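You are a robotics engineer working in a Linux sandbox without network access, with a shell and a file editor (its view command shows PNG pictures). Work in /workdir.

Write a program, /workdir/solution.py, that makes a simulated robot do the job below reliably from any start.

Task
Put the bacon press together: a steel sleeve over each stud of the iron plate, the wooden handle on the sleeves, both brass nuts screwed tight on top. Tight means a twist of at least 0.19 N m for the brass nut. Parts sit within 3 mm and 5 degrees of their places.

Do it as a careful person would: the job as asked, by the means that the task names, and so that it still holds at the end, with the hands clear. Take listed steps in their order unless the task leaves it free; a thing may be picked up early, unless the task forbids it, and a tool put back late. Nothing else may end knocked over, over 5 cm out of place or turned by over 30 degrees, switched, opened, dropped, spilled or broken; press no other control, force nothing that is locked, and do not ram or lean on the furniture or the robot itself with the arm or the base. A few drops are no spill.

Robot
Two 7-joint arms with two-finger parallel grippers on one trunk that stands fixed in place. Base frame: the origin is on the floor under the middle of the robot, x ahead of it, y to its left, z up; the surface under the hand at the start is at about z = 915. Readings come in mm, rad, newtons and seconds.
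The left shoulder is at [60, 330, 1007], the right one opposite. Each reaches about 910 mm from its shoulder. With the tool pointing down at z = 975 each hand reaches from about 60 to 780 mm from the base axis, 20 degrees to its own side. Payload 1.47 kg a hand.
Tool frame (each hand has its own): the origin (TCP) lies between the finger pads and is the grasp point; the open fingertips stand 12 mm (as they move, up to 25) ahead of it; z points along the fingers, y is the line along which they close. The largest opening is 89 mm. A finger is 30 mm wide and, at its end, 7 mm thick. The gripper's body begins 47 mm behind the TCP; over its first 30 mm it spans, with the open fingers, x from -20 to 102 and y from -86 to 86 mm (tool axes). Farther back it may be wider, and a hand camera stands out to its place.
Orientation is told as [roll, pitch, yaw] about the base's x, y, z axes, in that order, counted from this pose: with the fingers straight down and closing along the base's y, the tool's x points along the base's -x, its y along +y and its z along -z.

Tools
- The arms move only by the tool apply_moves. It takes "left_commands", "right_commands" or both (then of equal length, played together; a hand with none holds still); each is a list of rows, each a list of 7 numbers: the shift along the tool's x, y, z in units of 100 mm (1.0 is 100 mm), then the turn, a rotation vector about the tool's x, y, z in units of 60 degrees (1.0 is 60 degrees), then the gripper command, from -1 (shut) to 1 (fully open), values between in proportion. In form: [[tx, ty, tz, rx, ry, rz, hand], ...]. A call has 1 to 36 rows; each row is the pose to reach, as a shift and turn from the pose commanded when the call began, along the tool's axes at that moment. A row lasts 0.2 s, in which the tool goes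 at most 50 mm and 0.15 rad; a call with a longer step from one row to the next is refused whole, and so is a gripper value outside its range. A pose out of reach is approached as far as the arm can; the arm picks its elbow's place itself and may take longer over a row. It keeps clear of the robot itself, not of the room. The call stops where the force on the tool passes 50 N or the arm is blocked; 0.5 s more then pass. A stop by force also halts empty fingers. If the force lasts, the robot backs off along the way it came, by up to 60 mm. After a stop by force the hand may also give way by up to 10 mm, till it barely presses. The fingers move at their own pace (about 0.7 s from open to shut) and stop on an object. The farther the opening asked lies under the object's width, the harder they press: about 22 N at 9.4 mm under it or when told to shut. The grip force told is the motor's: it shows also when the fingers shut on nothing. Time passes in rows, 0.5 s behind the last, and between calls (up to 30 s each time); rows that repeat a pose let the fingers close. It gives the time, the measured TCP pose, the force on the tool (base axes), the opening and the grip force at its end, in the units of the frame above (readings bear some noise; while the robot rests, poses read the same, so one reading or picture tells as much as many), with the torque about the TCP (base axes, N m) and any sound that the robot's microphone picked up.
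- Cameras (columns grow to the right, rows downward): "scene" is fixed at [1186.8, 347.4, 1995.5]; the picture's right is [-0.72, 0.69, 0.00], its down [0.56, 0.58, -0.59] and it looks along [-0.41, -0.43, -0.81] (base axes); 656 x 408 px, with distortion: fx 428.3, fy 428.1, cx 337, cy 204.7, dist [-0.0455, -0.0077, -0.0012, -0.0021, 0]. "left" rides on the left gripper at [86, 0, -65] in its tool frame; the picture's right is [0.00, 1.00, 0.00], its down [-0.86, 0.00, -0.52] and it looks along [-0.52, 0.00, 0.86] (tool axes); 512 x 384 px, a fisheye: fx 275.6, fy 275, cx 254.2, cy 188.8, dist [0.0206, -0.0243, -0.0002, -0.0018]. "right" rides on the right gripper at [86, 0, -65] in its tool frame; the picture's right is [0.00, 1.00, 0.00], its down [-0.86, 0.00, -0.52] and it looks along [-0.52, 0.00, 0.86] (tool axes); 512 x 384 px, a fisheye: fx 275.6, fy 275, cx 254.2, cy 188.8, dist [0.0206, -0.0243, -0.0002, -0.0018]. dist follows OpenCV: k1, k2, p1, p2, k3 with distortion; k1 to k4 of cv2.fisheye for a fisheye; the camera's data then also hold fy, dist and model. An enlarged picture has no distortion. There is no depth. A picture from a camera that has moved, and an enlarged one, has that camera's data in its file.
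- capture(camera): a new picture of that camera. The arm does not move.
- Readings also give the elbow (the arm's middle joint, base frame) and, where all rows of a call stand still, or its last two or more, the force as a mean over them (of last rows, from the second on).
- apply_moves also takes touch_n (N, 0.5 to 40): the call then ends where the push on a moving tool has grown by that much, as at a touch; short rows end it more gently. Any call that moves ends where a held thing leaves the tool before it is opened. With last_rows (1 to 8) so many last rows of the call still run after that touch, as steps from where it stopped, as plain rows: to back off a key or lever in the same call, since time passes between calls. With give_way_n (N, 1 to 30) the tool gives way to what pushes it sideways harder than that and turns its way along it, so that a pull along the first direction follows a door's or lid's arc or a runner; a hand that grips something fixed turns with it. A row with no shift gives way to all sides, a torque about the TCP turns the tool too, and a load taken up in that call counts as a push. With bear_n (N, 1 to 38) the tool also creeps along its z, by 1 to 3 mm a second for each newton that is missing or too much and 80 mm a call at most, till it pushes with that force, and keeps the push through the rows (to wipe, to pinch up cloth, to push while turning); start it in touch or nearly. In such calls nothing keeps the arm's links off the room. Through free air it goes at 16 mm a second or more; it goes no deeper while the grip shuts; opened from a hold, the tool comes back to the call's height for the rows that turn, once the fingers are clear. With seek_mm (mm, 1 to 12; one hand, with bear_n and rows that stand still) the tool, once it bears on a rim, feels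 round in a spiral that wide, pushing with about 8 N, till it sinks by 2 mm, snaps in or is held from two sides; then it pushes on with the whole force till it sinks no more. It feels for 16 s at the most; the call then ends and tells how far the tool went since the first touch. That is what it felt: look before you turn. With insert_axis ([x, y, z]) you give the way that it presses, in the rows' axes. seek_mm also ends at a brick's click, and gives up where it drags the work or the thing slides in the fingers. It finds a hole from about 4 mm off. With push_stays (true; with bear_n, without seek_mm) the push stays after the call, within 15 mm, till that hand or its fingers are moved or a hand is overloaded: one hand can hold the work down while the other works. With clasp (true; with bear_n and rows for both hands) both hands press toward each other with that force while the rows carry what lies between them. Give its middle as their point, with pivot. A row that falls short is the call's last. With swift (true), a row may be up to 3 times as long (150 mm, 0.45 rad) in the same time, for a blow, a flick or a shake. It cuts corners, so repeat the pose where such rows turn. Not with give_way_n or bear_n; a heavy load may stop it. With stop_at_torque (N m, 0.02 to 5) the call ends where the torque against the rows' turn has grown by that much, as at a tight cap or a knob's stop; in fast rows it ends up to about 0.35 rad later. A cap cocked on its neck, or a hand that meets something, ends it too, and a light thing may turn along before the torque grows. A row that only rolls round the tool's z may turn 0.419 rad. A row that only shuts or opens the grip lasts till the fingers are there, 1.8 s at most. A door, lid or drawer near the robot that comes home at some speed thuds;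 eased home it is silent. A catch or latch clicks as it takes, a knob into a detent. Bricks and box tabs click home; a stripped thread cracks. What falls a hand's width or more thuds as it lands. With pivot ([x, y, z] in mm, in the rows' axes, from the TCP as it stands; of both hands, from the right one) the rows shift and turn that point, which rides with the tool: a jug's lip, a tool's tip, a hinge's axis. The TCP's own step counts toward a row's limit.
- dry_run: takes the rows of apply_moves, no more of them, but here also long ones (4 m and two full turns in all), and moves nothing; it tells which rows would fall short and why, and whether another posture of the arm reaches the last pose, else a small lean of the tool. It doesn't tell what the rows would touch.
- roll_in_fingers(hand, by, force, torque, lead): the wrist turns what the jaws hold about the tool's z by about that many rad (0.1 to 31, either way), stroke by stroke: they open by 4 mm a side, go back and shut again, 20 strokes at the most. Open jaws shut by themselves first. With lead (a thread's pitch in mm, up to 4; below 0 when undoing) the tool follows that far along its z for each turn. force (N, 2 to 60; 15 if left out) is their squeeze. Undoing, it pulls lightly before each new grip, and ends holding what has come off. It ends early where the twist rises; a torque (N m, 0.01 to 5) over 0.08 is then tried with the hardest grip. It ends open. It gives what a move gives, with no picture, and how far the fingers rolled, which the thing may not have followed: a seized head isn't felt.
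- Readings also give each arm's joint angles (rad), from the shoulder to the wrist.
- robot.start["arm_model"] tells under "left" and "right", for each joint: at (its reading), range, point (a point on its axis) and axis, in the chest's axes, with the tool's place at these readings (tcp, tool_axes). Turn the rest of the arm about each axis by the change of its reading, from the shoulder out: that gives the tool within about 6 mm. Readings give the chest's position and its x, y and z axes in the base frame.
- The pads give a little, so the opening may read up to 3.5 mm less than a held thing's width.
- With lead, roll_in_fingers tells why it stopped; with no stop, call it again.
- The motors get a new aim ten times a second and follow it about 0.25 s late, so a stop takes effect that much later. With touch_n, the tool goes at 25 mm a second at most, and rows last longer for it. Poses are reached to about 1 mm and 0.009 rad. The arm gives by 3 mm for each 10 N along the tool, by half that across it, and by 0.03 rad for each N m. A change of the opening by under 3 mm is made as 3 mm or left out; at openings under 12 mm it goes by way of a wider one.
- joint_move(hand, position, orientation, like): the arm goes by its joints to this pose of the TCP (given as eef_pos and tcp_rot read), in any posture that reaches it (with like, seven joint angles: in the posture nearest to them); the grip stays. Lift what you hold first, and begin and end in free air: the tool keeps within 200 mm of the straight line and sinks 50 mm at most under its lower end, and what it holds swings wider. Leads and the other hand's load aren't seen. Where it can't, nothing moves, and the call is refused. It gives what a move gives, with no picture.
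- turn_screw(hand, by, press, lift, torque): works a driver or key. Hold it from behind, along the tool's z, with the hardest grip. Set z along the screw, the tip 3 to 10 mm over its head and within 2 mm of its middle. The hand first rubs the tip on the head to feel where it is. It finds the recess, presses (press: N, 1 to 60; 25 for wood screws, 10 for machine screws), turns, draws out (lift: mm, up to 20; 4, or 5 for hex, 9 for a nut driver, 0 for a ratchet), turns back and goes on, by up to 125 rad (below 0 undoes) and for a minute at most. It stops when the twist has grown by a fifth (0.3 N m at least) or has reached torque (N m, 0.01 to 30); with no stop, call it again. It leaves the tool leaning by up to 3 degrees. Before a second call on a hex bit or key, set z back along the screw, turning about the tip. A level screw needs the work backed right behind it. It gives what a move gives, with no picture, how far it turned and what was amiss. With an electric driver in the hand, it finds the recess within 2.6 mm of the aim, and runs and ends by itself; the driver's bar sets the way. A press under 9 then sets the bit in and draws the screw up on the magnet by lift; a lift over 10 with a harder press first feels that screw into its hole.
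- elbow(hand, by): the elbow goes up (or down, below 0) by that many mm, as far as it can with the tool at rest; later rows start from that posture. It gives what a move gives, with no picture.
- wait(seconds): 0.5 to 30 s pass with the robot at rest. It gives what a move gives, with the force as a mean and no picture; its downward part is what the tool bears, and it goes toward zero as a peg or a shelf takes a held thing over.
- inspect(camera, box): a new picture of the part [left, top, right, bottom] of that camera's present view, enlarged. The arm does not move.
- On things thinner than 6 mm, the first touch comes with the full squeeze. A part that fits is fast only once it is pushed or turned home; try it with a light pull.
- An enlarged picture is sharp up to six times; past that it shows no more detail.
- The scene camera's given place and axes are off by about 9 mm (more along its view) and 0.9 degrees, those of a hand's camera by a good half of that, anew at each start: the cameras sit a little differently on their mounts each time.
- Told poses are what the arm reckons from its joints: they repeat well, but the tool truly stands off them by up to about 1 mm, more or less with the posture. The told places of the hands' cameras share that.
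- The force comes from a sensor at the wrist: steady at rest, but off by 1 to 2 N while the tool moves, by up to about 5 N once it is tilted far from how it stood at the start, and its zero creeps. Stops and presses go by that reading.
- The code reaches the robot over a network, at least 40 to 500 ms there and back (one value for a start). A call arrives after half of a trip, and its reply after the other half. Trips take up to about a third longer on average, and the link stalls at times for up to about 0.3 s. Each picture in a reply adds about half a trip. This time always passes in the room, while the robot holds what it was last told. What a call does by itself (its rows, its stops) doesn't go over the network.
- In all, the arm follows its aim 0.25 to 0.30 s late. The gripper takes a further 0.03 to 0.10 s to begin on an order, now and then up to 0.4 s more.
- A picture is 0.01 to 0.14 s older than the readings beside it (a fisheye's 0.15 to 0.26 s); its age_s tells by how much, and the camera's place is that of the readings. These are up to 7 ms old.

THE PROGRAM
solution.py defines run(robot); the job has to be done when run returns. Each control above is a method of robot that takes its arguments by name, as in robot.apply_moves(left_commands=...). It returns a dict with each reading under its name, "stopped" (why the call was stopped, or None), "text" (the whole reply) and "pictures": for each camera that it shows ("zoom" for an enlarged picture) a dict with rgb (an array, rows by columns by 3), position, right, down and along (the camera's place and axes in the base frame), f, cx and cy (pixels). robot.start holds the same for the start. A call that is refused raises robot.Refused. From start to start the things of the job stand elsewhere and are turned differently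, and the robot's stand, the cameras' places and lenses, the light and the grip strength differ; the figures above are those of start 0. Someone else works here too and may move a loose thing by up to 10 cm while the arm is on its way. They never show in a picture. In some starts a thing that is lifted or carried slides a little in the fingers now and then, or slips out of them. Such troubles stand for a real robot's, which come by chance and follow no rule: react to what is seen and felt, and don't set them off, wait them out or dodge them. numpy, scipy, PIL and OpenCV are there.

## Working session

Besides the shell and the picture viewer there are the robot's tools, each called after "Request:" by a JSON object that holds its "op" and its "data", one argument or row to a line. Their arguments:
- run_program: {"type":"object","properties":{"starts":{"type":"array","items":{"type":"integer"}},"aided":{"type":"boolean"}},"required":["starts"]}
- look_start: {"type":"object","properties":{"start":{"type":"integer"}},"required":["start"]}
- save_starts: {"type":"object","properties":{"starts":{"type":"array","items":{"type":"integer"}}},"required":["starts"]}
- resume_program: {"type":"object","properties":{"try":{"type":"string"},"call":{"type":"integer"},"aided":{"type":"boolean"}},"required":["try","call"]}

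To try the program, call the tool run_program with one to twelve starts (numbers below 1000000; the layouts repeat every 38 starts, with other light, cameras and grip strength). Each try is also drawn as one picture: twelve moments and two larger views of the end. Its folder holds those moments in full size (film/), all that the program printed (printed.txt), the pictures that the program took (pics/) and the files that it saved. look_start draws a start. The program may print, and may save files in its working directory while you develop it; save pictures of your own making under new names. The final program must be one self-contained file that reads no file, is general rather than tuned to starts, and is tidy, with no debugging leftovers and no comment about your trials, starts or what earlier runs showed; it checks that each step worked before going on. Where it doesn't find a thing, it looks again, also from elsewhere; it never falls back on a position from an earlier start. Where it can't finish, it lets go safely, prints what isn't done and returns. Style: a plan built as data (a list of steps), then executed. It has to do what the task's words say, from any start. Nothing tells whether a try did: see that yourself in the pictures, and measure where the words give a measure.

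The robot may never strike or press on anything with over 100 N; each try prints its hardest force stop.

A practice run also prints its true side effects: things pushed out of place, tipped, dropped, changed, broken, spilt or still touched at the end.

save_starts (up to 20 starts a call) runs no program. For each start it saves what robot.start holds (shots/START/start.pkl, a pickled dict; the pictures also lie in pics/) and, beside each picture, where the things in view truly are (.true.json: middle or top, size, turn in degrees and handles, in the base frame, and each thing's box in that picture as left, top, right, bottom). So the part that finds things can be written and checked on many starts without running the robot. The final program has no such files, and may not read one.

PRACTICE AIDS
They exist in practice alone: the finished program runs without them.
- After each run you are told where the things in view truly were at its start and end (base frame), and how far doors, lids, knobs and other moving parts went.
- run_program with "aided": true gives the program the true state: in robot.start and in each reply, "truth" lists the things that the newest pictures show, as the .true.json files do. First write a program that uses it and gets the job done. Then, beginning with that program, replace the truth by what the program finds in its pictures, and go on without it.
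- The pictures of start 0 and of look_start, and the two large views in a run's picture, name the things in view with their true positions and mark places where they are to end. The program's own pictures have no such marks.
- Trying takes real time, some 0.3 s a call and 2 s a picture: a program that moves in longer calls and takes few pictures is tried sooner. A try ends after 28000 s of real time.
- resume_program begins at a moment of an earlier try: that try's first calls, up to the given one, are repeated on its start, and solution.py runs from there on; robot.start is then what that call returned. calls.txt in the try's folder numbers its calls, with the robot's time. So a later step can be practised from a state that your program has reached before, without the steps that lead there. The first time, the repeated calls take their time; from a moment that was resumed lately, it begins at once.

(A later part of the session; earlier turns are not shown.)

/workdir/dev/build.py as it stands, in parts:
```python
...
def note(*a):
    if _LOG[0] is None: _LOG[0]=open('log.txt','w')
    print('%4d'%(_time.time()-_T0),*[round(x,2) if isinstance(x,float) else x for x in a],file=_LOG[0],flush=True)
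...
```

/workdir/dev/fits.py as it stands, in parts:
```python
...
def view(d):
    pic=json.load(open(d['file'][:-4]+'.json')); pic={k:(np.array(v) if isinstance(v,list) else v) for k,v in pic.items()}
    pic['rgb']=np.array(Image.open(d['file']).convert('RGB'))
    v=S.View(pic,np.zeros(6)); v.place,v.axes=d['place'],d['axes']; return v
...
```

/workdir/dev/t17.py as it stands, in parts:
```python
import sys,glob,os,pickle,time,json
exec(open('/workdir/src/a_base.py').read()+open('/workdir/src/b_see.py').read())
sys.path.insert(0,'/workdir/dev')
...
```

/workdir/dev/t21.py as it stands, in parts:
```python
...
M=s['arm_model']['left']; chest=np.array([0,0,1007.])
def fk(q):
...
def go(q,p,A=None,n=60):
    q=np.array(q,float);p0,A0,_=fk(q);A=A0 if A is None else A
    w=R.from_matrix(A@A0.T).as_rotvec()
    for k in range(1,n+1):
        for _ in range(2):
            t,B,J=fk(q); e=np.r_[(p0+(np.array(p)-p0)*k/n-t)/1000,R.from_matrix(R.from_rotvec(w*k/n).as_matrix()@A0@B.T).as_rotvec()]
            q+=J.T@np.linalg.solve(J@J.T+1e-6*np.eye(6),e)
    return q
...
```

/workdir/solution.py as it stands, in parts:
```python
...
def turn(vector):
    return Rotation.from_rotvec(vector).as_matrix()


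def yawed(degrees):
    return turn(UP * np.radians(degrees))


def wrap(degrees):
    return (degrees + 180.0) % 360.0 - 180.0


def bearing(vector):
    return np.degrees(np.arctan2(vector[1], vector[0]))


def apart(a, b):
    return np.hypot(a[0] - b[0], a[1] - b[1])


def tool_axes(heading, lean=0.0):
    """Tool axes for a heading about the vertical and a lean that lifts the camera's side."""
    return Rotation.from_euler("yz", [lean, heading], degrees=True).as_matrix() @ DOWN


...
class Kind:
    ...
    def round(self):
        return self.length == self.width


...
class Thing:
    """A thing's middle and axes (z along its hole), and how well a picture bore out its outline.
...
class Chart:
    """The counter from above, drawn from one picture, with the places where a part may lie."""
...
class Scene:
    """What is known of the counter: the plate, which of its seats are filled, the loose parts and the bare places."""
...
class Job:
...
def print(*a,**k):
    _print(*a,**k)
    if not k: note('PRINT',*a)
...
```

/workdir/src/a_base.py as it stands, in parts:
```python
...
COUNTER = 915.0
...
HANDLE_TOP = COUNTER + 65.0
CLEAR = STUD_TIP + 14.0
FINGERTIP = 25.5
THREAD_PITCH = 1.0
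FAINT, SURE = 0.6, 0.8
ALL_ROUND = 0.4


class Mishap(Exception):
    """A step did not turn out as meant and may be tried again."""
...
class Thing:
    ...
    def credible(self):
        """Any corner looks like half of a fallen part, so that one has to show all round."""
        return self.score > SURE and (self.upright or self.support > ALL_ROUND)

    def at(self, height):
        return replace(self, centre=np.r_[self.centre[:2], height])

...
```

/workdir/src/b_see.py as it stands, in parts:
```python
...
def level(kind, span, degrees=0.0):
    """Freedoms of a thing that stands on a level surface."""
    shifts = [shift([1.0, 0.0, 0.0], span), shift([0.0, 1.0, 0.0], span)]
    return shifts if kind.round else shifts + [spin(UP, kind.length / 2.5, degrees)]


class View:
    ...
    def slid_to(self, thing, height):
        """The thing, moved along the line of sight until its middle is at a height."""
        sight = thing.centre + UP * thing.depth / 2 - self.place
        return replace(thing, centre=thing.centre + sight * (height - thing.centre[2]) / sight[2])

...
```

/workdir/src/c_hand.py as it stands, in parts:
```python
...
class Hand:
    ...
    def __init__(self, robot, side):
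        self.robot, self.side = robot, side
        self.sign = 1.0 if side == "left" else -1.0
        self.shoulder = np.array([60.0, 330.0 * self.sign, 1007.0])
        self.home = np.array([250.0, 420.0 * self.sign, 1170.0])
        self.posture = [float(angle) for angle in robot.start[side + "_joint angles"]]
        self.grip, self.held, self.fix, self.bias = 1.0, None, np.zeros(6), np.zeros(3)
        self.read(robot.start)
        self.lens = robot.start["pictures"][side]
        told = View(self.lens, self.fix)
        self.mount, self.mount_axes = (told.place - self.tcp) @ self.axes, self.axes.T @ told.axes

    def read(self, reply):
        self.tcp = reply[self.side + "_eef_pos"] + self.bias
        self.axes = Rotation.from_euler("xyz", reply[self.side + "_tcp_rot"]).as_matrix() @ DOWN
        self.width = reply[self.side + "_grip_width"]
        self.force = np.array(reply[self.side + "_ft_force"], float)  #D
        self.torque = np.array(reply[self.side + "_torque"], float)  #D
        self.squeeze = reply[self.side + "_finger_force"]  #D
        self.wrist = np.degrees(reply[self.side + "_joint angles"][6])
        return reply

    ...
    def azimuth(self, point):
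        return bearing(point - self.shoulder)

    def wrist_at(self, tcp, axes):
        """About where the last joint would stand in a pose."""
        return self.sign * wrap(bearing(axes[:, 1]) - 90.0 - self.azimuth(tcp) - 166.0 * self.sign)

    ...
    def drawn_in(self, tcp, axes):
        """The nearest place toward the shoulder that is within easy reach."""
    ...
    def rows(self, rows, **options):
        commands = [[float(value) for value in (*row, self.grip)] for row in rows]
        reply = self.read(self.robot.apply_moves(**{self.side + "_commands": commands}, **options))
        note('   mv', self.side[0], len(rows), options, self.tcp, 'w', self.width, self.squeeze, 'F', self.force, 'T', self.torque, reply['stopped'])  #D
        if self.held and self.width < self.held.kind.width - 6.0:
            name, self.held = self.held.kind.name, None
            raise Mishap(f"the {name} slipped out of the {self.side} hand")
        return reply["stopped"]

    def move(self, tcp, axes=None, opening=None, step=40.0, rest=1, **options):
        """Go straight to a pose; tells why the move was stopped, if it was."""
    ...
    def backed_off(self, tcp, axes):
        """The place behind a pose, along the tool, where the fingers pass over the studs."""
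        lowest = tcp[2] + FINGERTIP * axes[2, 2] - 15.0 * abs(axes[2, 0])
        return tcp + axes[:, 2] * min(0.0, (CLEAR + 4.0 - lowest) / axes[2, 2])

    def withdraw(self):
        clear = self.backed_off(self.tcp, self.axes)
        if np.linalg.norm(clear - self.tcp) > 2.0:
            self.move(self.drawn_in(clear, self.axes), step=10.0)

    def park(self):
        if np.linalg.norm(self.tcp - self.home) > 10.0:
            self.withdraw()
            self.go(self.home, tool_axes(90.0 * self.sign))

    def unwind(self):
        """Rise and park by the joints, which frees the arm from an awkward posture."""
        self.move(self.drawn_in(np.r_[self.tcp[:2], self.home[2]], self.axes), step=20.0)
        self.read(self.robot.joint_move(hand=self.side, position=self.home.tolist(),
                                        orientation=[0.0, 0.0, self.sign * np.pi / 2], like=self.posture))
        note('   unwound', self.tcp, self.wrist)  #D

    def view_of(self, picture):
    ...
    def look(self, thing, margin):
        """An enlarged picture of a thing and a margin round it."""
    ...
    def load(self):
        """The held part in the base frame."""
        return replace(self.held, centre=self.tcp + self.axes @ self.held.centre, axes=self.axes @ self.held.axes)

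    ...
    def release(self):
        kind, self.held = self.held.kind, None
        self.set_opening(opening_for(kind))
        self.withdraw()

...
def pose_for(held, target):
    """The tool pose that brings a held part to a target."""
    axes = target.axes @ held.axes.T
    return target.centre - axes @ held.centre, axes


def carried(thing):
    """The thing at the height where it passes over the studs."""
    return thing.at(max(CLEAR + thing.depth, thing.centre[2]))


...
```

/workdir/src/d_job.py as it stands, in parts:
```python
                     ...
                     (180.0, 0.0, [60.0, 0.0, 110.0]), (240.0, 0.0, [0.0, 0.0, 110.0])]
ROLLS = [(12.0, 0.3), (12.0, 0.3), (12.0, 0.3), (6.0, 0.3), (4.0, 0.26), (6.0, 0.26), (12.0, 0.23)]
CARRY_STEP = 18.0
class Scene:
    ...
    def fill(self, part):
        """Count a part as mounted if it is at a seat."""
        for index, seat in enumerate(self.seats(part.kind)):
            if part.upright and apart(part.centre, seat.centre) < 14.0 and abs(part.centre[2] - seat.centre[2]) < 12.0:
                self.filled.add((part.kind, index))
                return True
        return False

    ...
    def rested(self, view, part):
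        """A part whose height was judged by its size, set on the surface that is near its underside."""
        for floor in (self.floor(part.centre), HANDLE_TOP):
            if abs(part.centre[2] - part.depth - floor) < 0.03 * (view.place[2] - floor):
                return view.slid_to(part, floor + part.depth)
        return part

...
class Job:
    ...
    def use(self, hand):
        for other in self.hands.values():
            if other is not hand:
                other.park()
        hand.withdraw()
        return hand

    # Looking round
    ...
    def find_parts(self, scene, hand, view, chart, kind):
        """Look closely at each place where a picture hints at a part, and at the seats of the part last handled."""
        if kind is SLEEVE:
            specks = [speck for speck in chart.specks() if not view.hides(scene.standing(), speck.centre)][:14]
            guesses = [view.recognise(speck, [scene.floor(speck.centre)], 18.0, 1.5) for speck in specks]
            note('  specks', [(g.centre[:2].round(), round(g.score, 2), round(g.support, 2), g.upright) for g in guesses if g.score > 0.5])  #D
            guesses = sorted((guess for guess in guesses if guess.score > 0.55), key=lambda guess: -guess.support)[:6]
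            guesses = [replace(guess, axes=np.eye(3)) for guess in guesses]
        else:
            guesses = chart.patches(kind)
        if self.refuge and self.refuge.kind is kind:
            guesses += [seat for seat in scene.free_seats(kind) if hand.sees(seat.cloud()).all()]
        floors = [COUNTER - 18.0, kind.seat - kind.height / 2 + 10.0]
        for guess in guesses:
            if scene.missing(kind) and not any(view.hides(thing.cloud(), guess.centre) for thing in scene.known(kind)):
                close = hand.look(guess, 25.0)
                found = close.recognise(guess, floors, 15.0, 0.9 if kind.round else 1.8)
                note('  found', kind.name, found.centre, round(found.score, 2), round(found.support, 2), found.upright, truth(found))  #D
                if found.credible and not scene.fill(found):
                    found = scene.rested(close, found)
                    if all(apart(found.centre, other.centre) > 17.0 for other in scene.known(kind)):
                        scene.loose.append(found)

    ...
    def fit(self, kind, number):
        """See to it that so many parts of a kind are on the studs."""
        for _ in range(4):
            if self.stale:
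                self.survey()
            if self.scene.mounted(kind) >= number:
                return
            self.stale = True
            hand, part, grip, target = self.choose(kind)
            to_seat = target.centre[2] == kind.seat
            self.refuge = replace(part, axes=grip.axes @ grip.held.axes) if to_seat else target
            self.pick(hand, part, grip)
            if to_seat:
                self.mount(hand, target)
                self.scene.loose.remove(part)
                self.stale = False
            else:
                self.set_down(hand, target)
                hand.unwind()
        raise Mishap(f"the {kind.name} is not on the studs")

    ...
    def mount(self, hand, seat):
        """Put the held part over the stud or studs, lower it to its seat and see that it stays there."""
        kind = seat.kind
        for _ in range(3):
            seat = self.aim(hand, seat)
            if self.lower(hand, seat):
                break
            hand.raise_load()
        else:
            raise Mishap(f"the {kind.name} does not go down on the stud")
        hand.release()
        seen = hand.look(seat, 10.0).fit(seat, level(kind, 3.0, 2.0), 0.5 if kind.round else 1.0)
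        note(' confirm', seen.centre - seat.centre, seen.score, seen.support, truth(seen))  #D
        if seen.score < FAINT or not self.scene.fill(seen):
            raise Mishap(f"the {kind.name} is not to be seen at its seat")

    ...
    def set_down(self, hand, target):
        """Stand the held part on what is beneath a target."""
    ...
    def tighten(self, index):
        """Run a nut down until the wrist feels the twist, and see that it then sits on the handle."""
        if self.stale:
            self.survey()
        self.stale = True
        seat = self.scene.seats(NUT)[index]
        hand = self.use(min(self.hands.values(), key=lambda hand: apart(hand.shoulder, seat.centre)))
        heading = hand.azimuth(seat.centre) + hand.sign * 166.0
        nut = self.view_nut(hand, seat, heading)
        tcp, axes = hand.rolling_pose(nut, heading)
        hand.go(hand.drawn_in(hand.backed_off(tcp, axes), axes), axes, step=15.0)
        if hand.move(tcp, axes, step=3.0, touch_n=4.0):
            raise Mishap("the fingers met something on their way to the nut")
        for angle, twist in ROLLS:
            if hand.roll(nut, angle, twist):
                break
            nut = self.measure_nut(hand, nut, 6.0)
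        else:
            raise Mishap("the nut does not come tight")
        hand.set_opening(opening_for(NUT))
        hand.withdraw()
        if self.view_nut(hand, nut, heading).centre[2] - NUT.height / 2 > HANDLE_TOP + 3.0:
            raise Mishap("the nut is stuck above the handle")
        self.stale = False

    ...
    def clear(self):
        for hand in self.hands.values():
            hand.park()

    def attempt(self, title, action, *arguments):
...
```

```bash
cd /workdir && cat > dev/t23.py <<'E'
import sys; sys.path.insert(0,'/workdir/dev'); sys.path.insert(0,'/workdir')
from t21 import *
import solution as S
sh=np.array([60,330,1007.])
az=lambda p:S.bearing(np.array(p)-sh)
def slack(tcp,axes):
    w=tcp-247*axes[:,2]-sh; al=w@axes[:,2]; return 648.8-np.hypot(al,np.linalg.norm(w-al*axes[:,2])-76)
def gow(q,p,wr,lean,wr0):
    p0=fk(q)[0]; legs=4; out=[]
    for k in range(1,legs+1):
        pk=p0+(p-p0)*k/legs; 
        h0=wr0+180+az(p0); h1=wr+180+az(p)
        q=go(q,pk,S.tool_axes(h0+(h1-h0)*k/legs,lean),n=6); out.append(q)
    return q,out
ready=np.array([390,190,1170.])
q0=go([0.4,-0.3,0,1.6,0,1.8,-1.1],ready,S.tool_axes(90)); wr0=90-az(ready)-180
res=[]; rng=np.random.default_rng(0)
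while len(res)<300:
    p=np.array([rng.uniform(300,720),rng.uniform(-200,370),1030]); s=np.array([rng.uniform(440,650),rng.uniform(-190,130),1030])
    w1,w2=rng.uniform(-140,140,2); lean=rng.choice([0,10,20,30,-28,62])
    A1=S.tool_axes(w1+180+az(p),lean);A2=S.tool_axes(w2+180+az(s),lean)
    if min(slack(p-[0,0,90],A1),slack(p,A1),slack(s,A2))<5: continue
    q,o1=gow(q0,p,w1,lean,wr0); e1=np.degrees(q[6])-w1
    f=[S.wrap(np.degrees(q[6])-(w1+az(p)-az(p-k*A1[:,2]))) for k in (0,100,170,247)]
    res.append([lean,*f,np.abs(np.array(o1)[:,0]).max(),np.array(o1)[:,5].min(),np.array(o1)[:,5].max()])
res=np.array(res)
for l in np.unique(res[:,0]): print(np.percentile(res[res[:,0]==l],[0,50,100],axis=0))
E
time python dev/t23.py
```

```text
[[-28.   -30.89 -24.84 -20.18 -14.68   0.36   0.94   1.69]
 [-28.     8.34   5.13   2.84   0.84   0.49   1.6    1.9 ]
 [-28.    29.91  22.94  17.2   12.27   0.85   1.97   2.16]]
[[  0.   -12.31 -12.31 -12.31 -12.31   0.25   1.27   1.57]
 [  0.    -0.18  -0.18  -0.18  -0.18   0.39   1.35   1.58]
 [  0.     8.1    8.1    8.1    8.1    0.79   1.5    1.65]]
[[ 10.   -10.17 -13.79 -16.28 -18.97   0.26   1.05   1.39]
 [ 10.    -3.21  -1.95  -1.34  -0.87   0.4    1.23   1.48]
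 [ 10.     9.99   8.7    7.82   6.87   0.77   1.53   1.74]]
[[ 20.   -23.93 -29.58 -32.98 -36.25   0.24   0.81   1.24]
 [ 20.    -7.82  -5.4   -4.2   -2.14   0.39   1.05   1.41]
 [ 20.    19.39  16.22  14.14  11.97   1.01   1.57   1.75]]
[[ 30.   -26.58 -28.44 -33.13 -37.98   0.3    0.55   1.11]
 [ 30.   -10.   -11.73 -10.96 -10.68   0.55   0.83   1.3 ]
 [ 30.    31.24  26.91  23.63  19.77   1.79   1.59   1.99]]
[[  62.   -169.7  -173.76 -177.29 -164.86    0.48   -1.5     0.71]
 [  62.    -43.28  -43.81  -47.5   -50.03    0.73    0.36    1.23]
 [  62.    176.38  172.81  169.65  177.96    2.27    1.72    2.28]]
real	0m5.569s
user	0m5.734s
sys	0m0.040s
```

```bash
cd /workdir && python - <<'E'
import re
p='src/c_hand.py'; s=open(p).read()
s=s.replace("""        return self.sign * wrap(bearing(axes[:, 1]) - 90.0 - self.azimuth(tcp) - 166.0 * self.sign)""","""        return self.sign * wrap(bearing(axes[:, 1]) + 90.0 - self.azimuth(tcp))""")
open(p,'w').write(s)
E
python dev/build.py && cat > dev/t24.py <<'E'
import sys; sys.path.insert(0,'/workdir/dev'); sys.path.insert(0,'/workdir')
from t21 import *
import solution as S
S.note=lambda *a:None
class Rb: start=s
job=S.Job(Rb); hand=job.hands['left']; del job.hands['right']
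lo,hi=np.array(M['range']).T
def gow(q,p,A):
    p0,A0,_=fk(q); w=np.degrees(q[6]); w=w+S.wrap(hand.wrist_at(p0,A0)-w)
    swing=hand.wrist_at(p,A)-w+S.wrap(hand.azimuth(p)-hand.azimuth(p0)); legs=int(abs(swing)//140)+1; out=[]
    poses=[(p0+(p-p0)*k/legs,S.yawed(swing*k/legs)@A0) for k in range(1,legs)]+[(p,A)]
    for pp,AA in poses:
        pa,Aa,_=fk(q); w=R.from_matrix(AA@Aa.T).as_rotvec()
        for k in range(1,7):
            q=go(q,pa+(pp-pa)*k/6,R.from_rotvec(w*k/6).as_matrix()@Aa,n=4); out.append(q)
    return q,out
q0=go([0.4,-0.3,0,1.6,0,1.8,-1.1],[390,190,1170.],S.tool_axes(90))
rng=np.random.default_rng(1)
for it in range(40):
    sc=job.scene=S.Scene(); sc.plate=S.Thing(S.PLATE,np.array([rng.uniform(450,640),rng.uniform(-100,90),919]),S.yawed(rng.uniform(60,120)))
    G=S.Chart.GROUND; sc.bare=(G[...,0]>260)&(G[...,0]<700)&(np.abs(G[...,1])<380)&(np.linalg.norm(G[...,:2]-sc.plate.centre[:2],axis=-1)>100)
    while True:
        c=np.array([rng.uniform(300,700),rng.uniform(-50,370),924])
        if S.apart(c,sc.plate.centre)>120: break
    part=S.Thing(S.SLEEVE,c,S.yawed(rng.uniform(0,360))@S.turn([0,np.pi/2,0])); sc.loose=[part]
    ways=sorted(job.ways(hand,part),key=lambda w:w[0])
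    if not ways: print('none',c); continue
    for rank,(cost,_,_,g,t) in enumerate(ways[:30]):
        path=[(hand.backed_off(g.tcp,g.axes),g.axes),(g.tcp,g.axes),(g.tcp+S.carried(part).centre-c,g.axes),S.pose_for(g.held,S.carried(t)),S.pose_for(g.held,t)]
        q=q0;o=[]
        for pose in path: q,oo=gow(q,*pose);o+=oo
        o=np.array(o); m=np.minimum(o-lo,hi-o).min(0); m[3]=9
        if rank==0 or m.min()>0.1: print(it,rank,c.round(),round(cost,1),g.lean,t.centre.round(),'margin',m.min().round(2),'joint',m.argmin()+1,'j6',o[:,5].min().round(2))
        if m.min()>0.1: break
E
time python dev/t24.py
```

```text
0 0 [679.  81. 924.] 41.4 62.0 [430.   0. 933.] margin -0.61 joint 1 j6 -0.63
0 8 [679.  81. 924.] 42.3 62.0 [430.   0. 933.] margin 0.4 joint 1 j6 -0.63
1 0 [311. 266. 924.] 13.2 -28.0 [430.   0. 933.] margin 0.95 joint 6 j6 -0.71
2 0 [405. 265. 924.] 14.4 -28.0 [370.   0. 933.] margin 0.79 joint 7 j6 0.83
3 0 [411.  17. 924.] 13.6 -28.0 [430.   0. 933.] margin 0.79 joint 7 j6 0.71
4 0 [611. 207. 924.] 16.1 62.0 [430.   0. 933.] margin 1.05 joint 2 j6 -0.59
5 0 [325. 219. 924.] 15.3 -28.0 [340.  90. 933.] margin 0.86 joint 2 j6 -0.3
6 0 [504. 165. 924.] 13.0 -28.0 [430.   0. 933.] margin 0.79 joint 7 j6 0.99
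7 0 [615.  30. 924.] 16.0 -28.0 [400. -60. 933.] margin 0.73 joint 7 j6 0.74
8 0 [645. 318. 924.] 17.5 62.0 [430.  60. 933.] margin 0.99 joint 6 j6 -0.67
9 0 [588. 301. 924.] 14.0 -28.0 [430.  30. 933.] margin 0.77 joint 7 j6 1.04
10 0 [685.  13. 924.] 43.2 62.0 [340.   0. 933.] margin 0.83 joint 3 j6 -0.31
11 0 [310. 233. 924.] 13.1 -28.0 [430.   0. 933.] margin 0.88 joint 1 j6 -0.68
12 0 [398. 273. 924.] 13.4 -28.0 [430.   0. 933.] margin 1.05 joint 7 j6 0.95
13 0 [366. 108. 924.] 12.7 -28.0 [430.   0. 933.] margin 0.43 joint 7 j6 0.0
14 0 [302.  60. 924.] 12.7 -28.0 [430.   0. 933.] margin 0.98 joint 6 j6 -0.68
15 0 [590. 225. 924.] 18.0 62.0 [340. -30. 933.] margin 0.9 joint 2 j6 -0.66
16 0 [437. 178. 924.] 13.2 -28.0 [430.   0. 933.] margin 0.73 joint 7 j6 1.2
17 0 [329.  58. 924.] 12.7 -28.0 [430.   0. 933.] margin 0.79 joint 7 j6 0.9
18 0 [468. 229. 924.] 13.0 -28.0 [430.   0. 933.] margin 0.97 joint 6 j6 -0.69
19 0 [446. 138. 924.] 15.2 -28.0 [430.   0. 933.] margin 0.47 joint 7 j6 0.04
20 0 [426.  81. 924.] 13.9 -28.0 [400.  60. 933.] margin 1.06 joint 7 j6 0.19
21 0 [604. 201. 924.] 16.0 62.0 [430.   0. 933.] margin 1.02 joint 2 j6 -0.61
22 0 [353. 163. 924.] 12.8 -28.0 [430.   0. 933.] margin 0.79 joint 7 j6 0.92
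23 0 [360. 355. 924.] 14.5 -28.0 [370.   0. 933.] margin 0.79 joint 7 j6 0.8
24 0 [636. 114. 924.] 42.4 62.0 [400. -30. 933.] margin 0.87 joint 3 j6 -0.58
25 0 [424. 116. 924.] 15.9 62.0 [430.   0. 933.] margin -0.5 joint 2 j6 -0.84
25 24 [424. 116. 924.] 17.2 -28.0 [430.   0. 933.] margin 0.98 joint 6 j6 -0.68
26 0 [444. 219. 924.] 16.8 62.0 [400. -30. 933.] margin 0.54 joint 2 j6 -0.22
27 0 [497. 358. 924.] 14.8 -28.0 [370.   0. 933.] margin 0.7 joint 7 j6 1.26
28 0 [421. 370. 924.] 13.6 -28.0 [430.   0. 933.] margin 1.12 joint 7 j6 0.9
29 0 [479. 106. 924.] 15.6 62.0 [430.   0. 933.] margin 0.33 joint 2 j6 -0.56
30 0 [455. 282. 924.] 14.3 -28.0 [400.  60. 933.] margin 1.07 joint 2 j6 0.08
31 0 [415. 279. 924.] 13.3 -28.0 [430.   0. 933.] margin 0.72 joint 7 j6 1.26
32 0 [610. 172. 924.] 16.0 -28.0 [370. -30. 933.] margin 0.47 joint 7 j6 0.09
33 0 [681.  15. 924.] 19.0 62.0 [430.  90. 933.] margin 0.84 joint 3 j6 -0.09
34 0 [354. -31. 924.] 14.4 -28.0 [340.   0. 933.] margin 0.8 joint 7 j6 0.81
35 0 [683. 351. 924.] 16.1 -28.0 [340.   0. 933.] margin 0.62 joint 7 j6 0.97
36 0 [309.  -0. 924.] 12.7 -28.0 [430.   0. 933.] margin 0.98 joint 6 j6 -0.68
37 0 [339. 261. 924.] 15.5 -28.0 [340. -60. 933.] margin 0.96 joint 2 j6 0.4
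38 0 [454. -42. 924.] 13.2 -28.0 [430.   0. 933.] margin 0.75 joint 7 j6 1.08
39 0 [654.  83. 924.] 43.2 62.0 [370.  60. 933.] margin 1.06 joint 2 j6 -0.17
real	0m8.516s
user	0m8.593s
sys	0m0.112s
```

```bash
cd /workdir && grep -h " hover" runs/021_*/log.txt runs/019_*/log.txt | sed 's/.*\] \([0-9.-]* [0-9.-]*\) (.*/\1/' | sort -k2 -n | head -12; echo; grep -h " confirm" runs/021_*/log.txt | sed 's/(.*//' | sort -k6 -n | head -70 | awk '{print}' | cut -c1-90 | sort -t']' -k2 | head -20
```

```text
0.68 -0.15
0.77 -0.15
0.23 -0.07
0.56 -0.05
0.36 -0.01
1.13 0.59
1.39 0.64
1.47 0.8
1.62 0.86
1.68 0.89
1.5 0.91
1.53 0.91

 389  confirm [-0.7  3.5  0. ] 0.19 -0.22 
 370  confirm [0.32 0.91 0.  ] 0.81 -0.02 
 468  confirm [-0.4   0.14  0.  ] 0.95 0.38 
 283  confirm [0.29 0.11 0.  ] 1.03 0.28 
 314  confirm [0.27 0.12 0.  ] 1.03 0.4 
 443  confirm [1.62 0.16 0.  ] 1.08 0.3 
 410  confirm [ 0.74 -0.85  0.  ] 1.15 0.36 
 428  confirm [0.15 1.38 0.  ] 1.2 0.43 
 398  confirm [-0.54 -0.23  0.  ] 1.22 0.44 
 395  confirm [ 0.65 -0.14  0.  ] 1.23 0.48 
 515  confirm [ 0.42 -0.4   0.  ] 1.24 0.57 
 346  confirm [0.04 0.68 0.  ] 1.25 0.39 
 320  confirm [0.62 0.54 0.  ] 1.25 0.47 
 395  confirm [ 0.22 -0.26  0.  ] 1.25 0.48 
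 499  confirm [0.06 0.83 0.  ] 1.25 0.51 
 380  confirm [-0.48 -0.43  0.  ] 1.26 0.44 
 668  confirm [-0.05 -0.96  0.  ] 1.27 0.49 
 460  confirm [0.08 0.51 0.  ] 1.3 0.6 
 567  confirm [ 0.21 -0.35  0.  ] 1.32 0.57 
 724  confirm [0.76 0.33 0.  ] 1.34 0.51 
```

```bash
cd /workdir && python - <<'E'
def edit(p,pairs):
    s=open(p).read()
    for a,b in pairs:
        assert s.count(a)==1,(p,a,s.count(a))
        s=s.replace(a,b)
    open(p,'w').write(s)
edit('src/a_base.py',[
("FAINT, SURE = 0.6, 0.8\nALL_ROUND = 0.4\n","FAINT, SURE = 0.6, 0.8\n"),
('''        """Any corner looks like half of a fallen part, so that one has to show all round."""
        return self.score > SURE and (self.upright or self.support > ALL_ROUND)''',
'''        """Whether it shows all round; a fallen part has to show better, since any corner looks like half of one."""
        return self.score > SURE and self.support > (0.3 if self.upright else 0.5)'''),
])
edit('src/c_hand.py',[
('''        self.posture = [float(angle) for angle in robot.start[side + "_joint angles"]]
''','''        self.perch = np.array([390.0, 190.0 * self.sign, 1170.0])
'''),
('''        self.squeeze = reply[self.side + "_finger_force"]  #D
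''','''        self.squeeze = reply[self.side + "_finger_force"]  #D
        self.joints = np.array(reply[self.side + "_joint angles"])  #D
'''),
("'T', self.torque, reply['stopped'])  #D","'T', self.torque, 'J', self.joints, reply['stopped'])  #D"),
('''    def park(self):
        if np.linalg.norm(self.tcp - self.home) > 10.0:
            self.withdraw()
            self.go(self.home, tool_axes(90.0 * self.sign))

    def unwind(self):
        """Rise and park by the joints, which frees the arm from an awkward posture."""
        self.move(self.drawn_in(np.r_[self.tcp[:2], self.home[2]], self.axes), step=20.0)
        self.read(self.robot.joint_move(hand=self.side, position=self.home.tolist(),
                                        orientation=[0.0, 0.0, self.sign * np.pi / 2], like=self.posture))
        note('   unwound', self.tcp, self.wrist)  #D
''','''    def get_ready(self):
        """Rise to the perch and bring the elbow up, so that every joint has room for the next reach."""
        self.withdraw()
        if self.move(self.perch) or self.tcp[2] < CLEAR + 80.0:
            raise Mishap(f"the {self.side} arm cannot rise")
        self.read(self.robot.joint_move(hand=self.side, position=self.perch.tolist(),
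                                        orientation=[0.0, 0.0, self.sign * np.pi / 2], like=ELBOW_UP))
        note('   ready', self.tcp, self.joints)  #D

    def park(self):
        if np.linalg.norm(self.tcp - self.home) > 10.0:
            self.get_ready()
            self.go(self.home, self.axes)
'''),
])
edit('src/a_base.py',[("THREAD_PITCH = 1.0\n","THREAD_PITCH = 1.0\nELBOW_UP = [0.4, -0.3, 0.0, 1.8, 0.0, 1.7, -1.2]\n")])
edit('src/d_job.py',[
("ROLLS = [(12.0, 0.3), (12.0, 0.3), (12.0, 0.3), (6.0, 0.3), (4.0, 0.26), (6.0, 0.26), (12.0, 0.23)]",
 "ROLLS = [(12.0, 0.36), (12.0, 0.36), (12.0, 0.36), (7.0, 0.36), (4.0, 0.26), (6.0, 0.26), (12.0, 0.23)]"),
('''        """A part whose height was judged by its size, set on the surface that is near its underside."""
        for floor in (self.floor(part.centre), HANDLE_TOP):
            if abs(part.centre[2] - part.depth - floor) < 0.03 * (view.place[2] - floor):
''','''        """A part whose height was judged by its size, set on a surface that lies within the error of that."""
        for floor in (self.floor(view.slid_to(part, COUNTER + part.depth).centre), HANDLE_TOP):
            if abs(part.centre[2] - part.depth - floor) < ((view.place[2] - floor) / 65.0) ** 2:
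'''),
('''                other.park()
        hand.withdraw()
''','''                other.park()
        hand.get_ready()
'''),
('''                if found.credible and not scene.fill(found):
                    found = scene.rested(close, found)
''','''                if found.score > SURE and not scene.fill(found) and found.credible:
                    found = scene.rested(close, found)
'''),
('''                self.set_down(hand, target)
                hand.unwind()
''','''                self.set_down(hand, target)
'''),
('''        hand.release()
        seen = hand.look(seat, 10.0).fit(seat, level(kind, 3.0, 2.0), 0.5 if kind.round else 1.0)
''','''        seat = replace(seat, centre=hand.load().at(kind.seat).centre)
        hand.release()
        seen = hand.look(seat, 10.0).fit(seat, level(kind, 3.0, 2.0), 0.5 if kind.round else 1.0)
'''),
("heading = hand.azimuth(seat.centre) + hand.sign * 166.0","heading = hand.azimuth(seat.centre) + 180.0"),
('''                hand.withdraw()
                hand.unwind()
''','''                hand.park()
'''),
])
E
python dev/build.py && python -c "import solution" && grep -n "166" src/*.py
```

```text
(no output)
```

Request:
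{"op": "run_program", "data": {
  "starts": [3,4,5,9,10,11,12,15,16,17,7,18],
  "aided": true
}}

```text
start 3: the program ran to its end; ended at 1143 s after 332 calls; force stops 0; side effects: none; picture: runs/025_start3/film.png
truly, at the start (base frame, mm): cast iron press plate middle [590.0, -43.0, 954.0], turned -89.0 degrees; steel sleeve middle [483.0, -140.0, 933.0], turned -106.0 degrees; steel sleeve middle [470.0, -65.0, 933.0], turned 173.0 degrees; wooden press handle middle [607.0, 188.0, 924.0], turned -98.0 degrees; brass nut middle [615.0, -217.0, 922.0], turned 100.0 degrees; brass nut middle [495.0, -273.0, 922.0], turned -88.0 degrees
truly, at the end (base frame, mm): cast iron press plate middle [589.0, -45.0, 954.0], turned -89.0 degrees; steel sleeve middle [589.0, 1.0, 944.0], turned -162.0 degrees; steel sleeve middle [589.0, -90.0, 944.0], turned 168.0 degrees; wooden press handle middle [588.0, -46.0, 971.0], turned -89.0 degrees; brass nut middle [589.0, -90.0, 987.0], turned 85.0 degrees; brass nut middle [588.0, 0.0, 987.0], turned -93.0 degrees
put a sleeve over the first stud: the sleeve slipped out of the right hand
The press is assembled and both nuts are tight.

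start 4: the program ran to its end; ended at 1016 s after 296 calls; force stops 0; side effects: none; picture: runs/025_start4/film.png
truly, at the start (base frame, mm): cast iron press plate middle [549.0, -7.0, 954.0], turned -98.0 degrees; steel sleeve middle [648.0, 154.0, 933.0], turned -161.0 degrees; steel sleeve middle [491.0, 120.0, 933.0], turned 175.0 degrees; wooden press handle middle [546.0, 197.0, 924.0], turned -78.0 degrees; brass nut middle [422.0, -117.0, 922.0], turned -3.0 degrees; brass nut middle [771.0, -185.0, 922.0], turned -7.0 degrees
truly, at the end (base frame, mm): cast iron press plate middle [547.0, -7.0, 954.0], turned -100.0 degrees; steel sleeve middle [555.0, 37.0, 944.0], turned -174.0 degrees; steel sleeve middle [540.0, -51.0, 944.0], turned 164.0 degrees; wooden press handle middle [547.0, -7.0, 971.0], turned -100.0 degrees; brass nut middle [540.0, -52.0, 987.0], turned -24.0 degrees; brass nut middle [555.0, 37.0, 987.0], turned -8.0 degrees
The press is assembled and both nuts are tight.

start 5: the program ran to its end; ended at 1002 s after 276 calls; force stops 0; side effects: none; picture: runs/025_start5/film.png
truly, at the start (base frame, mm): cast iron press plate middle [568.0, -100.0, 954.0], turned -86.0 degrees; steel sleeve middle [673.0, -66.0, 933.0], turned 112.0 degrees; steel sleeve middle [451.0, -31.0, 933.0], turned -46.0 degrees; wooden press handle middle [574.0, 113.0, 924.0], turned -78.0 degrees; brass nut middle [453.0, 81.0, 922.0], turned 163.0 degrees; brass nut middle [400.0, -105.0, 922.0], turned 125.0 degrees
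truly, at the end (base frame, mm): cast iron press plate middle [565.0, -99.0, 954.0], turned -86.0 degrees; steel sleeve middle [568.0, -144.0, 944.0], turned 128.0 degrees; steel sleeve middle [562.0, -54.0, 944.0], turned -58.0 degrees; wooden press handle middle [565.0, -99.0, 971.0], turned -87.0 degrees; brass nut middle [568.0, -144.0, 987.0], turned 102.0 degrees; brass nut middle [562.0, -54.0, 987.0], turned 90.0 degrees
put the second nut on: the fingers did not close on the nut
The press is assembled and both nuts are tight.

start 9: the program ran to its end; ended at 970 s after 286 calls; force stops 0; side effects: none; picture: runs/025_start9/film.png
truly, at the start (base frame, mm): cast iron press plate middle [455.0, -74.0, 954.0], turned -71.0 degrees; steel sleeve middle [302.0, -2.0, 933.0], turned 133.0 degrees; steel sleeve middle [556.0, 220.0, 933.0], turned -103.0 degrees; wooden press handle middle [509.0, 118.0, 924.0], turned -75.0 degrees; brass nut middle [574.0, -104.0, 922.0], turned -27.0 degrees; brass nut middle [553.0, -252.0, 922.0], turned 159.0 degrees
truly, at the end (base frame, mm): cast iron press plate middle [454.0, -77.0, 954.0], turned -71.0 degrees; steel sleeve middle [439.0, -34.0, 944.0], turned 117.0 degrees; steel sleeve middle [469.0, -119.0, 944.0], turned -139.0 degrees; wooden press handle middle [454.0, -76.0, 971.0], turned -71.0 degrees; brass nut middle [468.0, -119.0, 987.0], turned -44.0 degrees; brass nut middle [439.0, -34.0, 987.0], turned 164.0 degrees
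The press is assembled and both nuts are tight.

start 10: the program ran to its end; ended at 838 s after 259 calls; force stops 0; side effects: none; picture: runs/025_start10/film.png
truly, at the start (base frame, mm): cast iron press plate middle [474.0, -17.0, 954.0], turned -91.0 degrees; steel sleeve middle [524.0, 128.0, 933.0], turned -34.0 degrees; steel sleeve middle [338.0, 166.0, 933.0], turned 135.0 degrees; wooden press handle middle [456.0, 164.0, 924.0], turned -93.0 degrees; brass nut middle [700.0, -170.0, 922.0], turned -58.0 degrees; brass nut middle [394.0, -240.0, 922.0], turned -79.0 degrees
truly, at the end (base frame, mm): cast iron press plate middle [472.0, -17.0, 954.0], turned -92.0 degrees; steel sleeve middle [474.0, 28.0, 944.0], turned -33.0 degrees; steel sleeve middle [470.0, -61.0, 944.0], turned 116.0 degrees; wooden press handle middle [472.0, -16.0, 971.0], turned -92.0 degrees; brass nut middle [474.0, 28.0, 987.0], turned -59.0 degrees; brass nut middle [470.0, -62.0, 987.0], turned -87.0 degrees
truly, parts that move: cutlery drawer slides from 0 (shut) to 480 (open) mm: 0 at the start, 0 to 0 on the way, 0 at the end
The press is assembled and both nuts are tight.

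start 11: the program ran to its end; ended at 995 s after 288 calls; force stops 0; side effects: none; picture: runs/025_start11/film.png
truly, at the start (base frame, mm): cast iron press plate middle [519.0, -79.0, 954.0], turned -86.0 degrees; steel sleeve middle [533.0, 68.0, 933.0], turned 63.0 degrees; steel sleeve middle [621.0, 126.0, 933.0], turned 11.0 degrees; wooden press handle middle [481.0, 161.0, 924.0], turned -91.0 degrees; brass nut middle [394.0, 58.0, 922.0], turned 137.0 degrees; brass nut middle [614.0, 52.0, 922.0], turned 10.0 degrees
truly, at the end (base frame, mm): cast iron press plate middle [519.0, -80.0, 954.0], turned -86.0 degrees; steel sleeve middle [516.0, -36.0, 944.0], turned 51.0 degrees; steel sleeve middle [522.0, -125.0, 944.0], turned -13.0 degrees; wooden press handle middle [519.0, -80.0, 971.0], turned -87.0 degrees; brass nut middle [522.0, -125.0, 987.0], turned 83.0 degrees; brass nut middle [516.0, -35.0, 987.0], turned -28.0 degrees
put the handle on the sleeves: the fingers did not close on the handle
The press is assembled and both nuts are tight.

start 12: the program ran to its end; ended at 955 s after 320 calls; force stops 0; side effects: none; picture: runs/025_start12/film.png
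truly, at the start (base frame, mm): cast iron press plate middle [561.0, 75.0, 954.0], turned -95.0 degrees; steel sleeve middle [666.0, 333.0, 933.0], turned 179.0 degrees; steel sleeve middle [621.0, 369.0, 933.0], turned -130.0 degrees; wooden press handle middle [572.0, 254.0, 924.0], turned -111.0 degrees; brass nut middle [674.0, 169.0, 922.0], turned -21.0 degrees; brass nut middle [666.0, -23.0, 922.0], turned -101.0 degrees
truly, at the end (base frame, mm): cast iron press plate middle [559.0, 74.0, 954.0], turned -96.0 degrees; steel sleeve middle [564.0, 119.0, 944.0], turned 164.0 degrees; steel sleeve middle [554.0, 29.0, 944.0], turned -165.0 degrees; wooden press handle middle [558.0, 73.0, 971.0], turned 84.0 degrees; brass nut middle [564.0, 119.0, 987.0], turned -50.0 degrees; brass nut middle [554.0, 29.0, 987.0], turned -114.0 degrees
put the handle on the sleeves: the handle slipped out of the left hand
put the handle on the sleeves: the handle slipped out of the left hand
The press is assembled and both nuts are tight.

start 15: the program ran to its end; ended at 923 s after 264 calls; force stops 0; side effects: none; picture: runs/025_start15/film.png
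truly, at the start (base frame, mm): cast iron press plate middle [554.0, -80.0, 954.0], turned -84.0 degrees; steel sleeve middle [454.0, 38.0, 933.0], turned -126.0 degrees; steel sleeve middle [553.0, 156.0, 933.0], turned 101.0 degrees; wooden press handle middle [654.0, 106.0, 924.0], turned -111.0 degrees; brass nut middle [529.0, 46.0, 922.0], turned 167.0 degrees; brass nut middle [660.0, -104.0, 922.0], turned 61.0 degrees
truly, at the end (base frame, mm): cast iron press plate middle [555.0, -81.0, 954.0], turned -84.0 degrees; steel sleeve middle [551.0, -37.0, 944.0], turned -125.0 degrees; steel sleeve middle [560.0, -125.0, 944.0], turned 67.0 degrees; wooden press handle middle [555.0, -81.0, 971.0], turned -84.0 degrees; brass nut middle [551.0, -36.0, 987.0], turned 125.0 degrees; brass nut middle [560.0, -126.0, 987.0], turned 24.0 degrees
truly, parts that move: cutlery drawer slides from 0 (shut) to 480 (open) mm: 0 at the start, 0 to 0 on the way, 0 at the end
put the second nut on: the fingers did not close on the nut
The press is assembled and both nuts are tight.

start 16: the program ran to its end; ended at 1253 s after 408 calls; force stops 0; side effects: none; picture: runs/025_start16/film.png
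truly, at the start (base frame, mm): cast iron press plate middle [487.0, -66.0, 954.0], turned -92.0 degrees; steel sleeve middle [528.0, -214.0, 933.0], turned 154.0 degrees; steel sleeve middle [481.0, 195.0, 933.0], turned -149.0 degrees; wooden press handle middle [579.0, 147.0, 924.0], turned -48.0 degrees; brass nut middle [573.0, -213.0, 922.0], turned -117.0 degrees; brass nut middle [632.0, -241.0, 922.0], turned -28.0 degrees
truly, at the end (base frame, mm): cast iron press plate middle [487.0, -66.0, 954.0], turned -92.0 degrees; steel sleeve middle [528.0, -214.0, 933.0], turned 154.0 degrees; steel sleeve middle [488.0, -21.0, 944.0], turned -162.0 degrees; wooden press handle middle [579.0, 147.0, 924.0], turned -48.0 degrees; brass nut middle [573.0, -213.0, 922.0], turned -117.0 degrees; brass nut middle [632.0, -241.0, 922.0], turned -28.0 degrees
put a sleeve over the second stud: the sleeve is no longer where it was
put a sleeve over the second stud: the sleeve is no longer where it was
put a sleeve over the second stud: the sleeve is no longer where it was
put a sleeve over the second stud: the sleeve is no longer where it was
put a sleeve over the second stud: the sleeve is no longer where it was
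put a sleeve over the second stud: the sleeve is no longer where it was
Not done: put a sleeve over the second stud; put the handle on the sleeves; put the first nut on; put the second nut on; screw the first nut tight; screw the second nut tight

start 17: the program ran to its end; ended at 862 s after 259 calls; force stops 0; side effects: none; picture: runs/025_start17/film.png
truly, at the start (base frame, mm): cast iron press plate middle [524.0, 37.0, 954.0], turned -90.0 degrees; steel sleeve middle [627.0, -37.0, 933.0], turned -174.0 degrees; steel sleeve middle [616.0, 5.0, 933.0], turned 118.0 degrees; wooden press handle middle [422.0, 232.0, 924.0], turned -103.0 degrees; brass nut middle [503.0, 174.0, 922.0], turned 50.0 degrees; brass nut middle [428.0, -218.0, 922.0], turned 169.0 degrees
truly, at the end (base frame, mm): cast iron press plate middle [523.0, 37.0, 954.0], turned -91.0 degrees; steel sleeve middle [523.0, -8.0, 944.0], turned -174.0 degrees; steel sleeve middle [523.0, 83.0, 944.0], turned 124.0 degrees; wooden press handle middle [522.0, 36.0, 971.0], turned -91.0 degrees; brass nut middle [523.0, 82.0, 987.0], turned 8.0 degrees; brass nut middle [522.0, -8.0, 987.0], turned 155.0 degrees
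truly, parts that move: cutlery drawer slides from 0 (shut) to 480 (open) mm: 0 at the start, 0 to 0 on the way, 0 at the end
The press is assembled and both nuts are tight.

start 7: the program ran to its end; ended at 869 s after 265 calls; force stops 0; side effects: none; picture: runs/025_start7/film.png
truly, at the start (base frame, mm): cast iron press plate middle [542.0, -48.0, 954.0], turned -116.0 degrees; steel sleeve middle [379.0, -127.0, 933.0], turned -98.0 degrees; steel sleeve middle [516.0, 242.0, 933.0], turned 15.0 degrees; wooden press handle middle [533.0, 137.0, 924.0], turned -81.0 degrees; brass nut middle [378.0, 103.0, 922.0], turned -71.0 degrees; brass nut middle [359.0, -186.0, 922.0], turned -100.0 degrees
truly, at the end (base frame, mm): cast iron press plate middle [542.0, -48.0, 954.0], turned -115.0 degrees; steel sleeve middle [523.0, -89.0, 944.0], turned -85.0 degrees; steel sleeve middle [561.0, -8.0, 944.0], turned 37.0 degrees; wooden press handle middle [543.0, -48.0, 971.0], turned -115.0 degrees; brass nut middle [561.0, -8.0, 987.0], turned -117.0 degrees; brass nut middle [522.0, -89.0, 987.0], turned -106.0 degrees
put a sleeve over the second stud: the sleeve slipped out of the left hand
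The press is assembled and both nuts are tight.

start 18: the program ran to its end; ended at 972 s after 276 calls; force stops 0; side effects: none; picture: runs/025_start18/film.png
truly, at the start (base frame, mm): cast iron press plate middle [617.0, -13.0, 954.0], turned -109.0 degrees; steel sleeve middle [597.0, -144.0, 933.0], turned 164.0 degrees; steel sleeve middle [508.0, -60.0, 933.0], turned -75.0 degrees; wooden press handle middle [464.0, 110.0, 924.0], turned -67.0 degrees; brass nut middle [552.0, -209.0, 922.0], turned -160.0 degrees; brass nut middle [618.0, -237.0, 922.0], turned -3.0 degrees
truly, at the end (base frame, mm): cast iron press plate middle [617.0, -11.0, 954.0], turned -109.0 degrees; steel sleeve middle [603.0, -54.0, 944.0], turned 166.0 degrees; steel sleeve middle [632.0, 31.0, 944.0], turned -74.0 degrees; wooden press handle middle [617.0, -12.0, 971.0], turned -109.0 degrees; brass nut middle [603.0, -54.0, 987.0], turned -180.0 degrees; brass nut middle [632.0, 32.0, 987.0], turned -15.0 degrees
The press is assembled and both nuts are tight.
```

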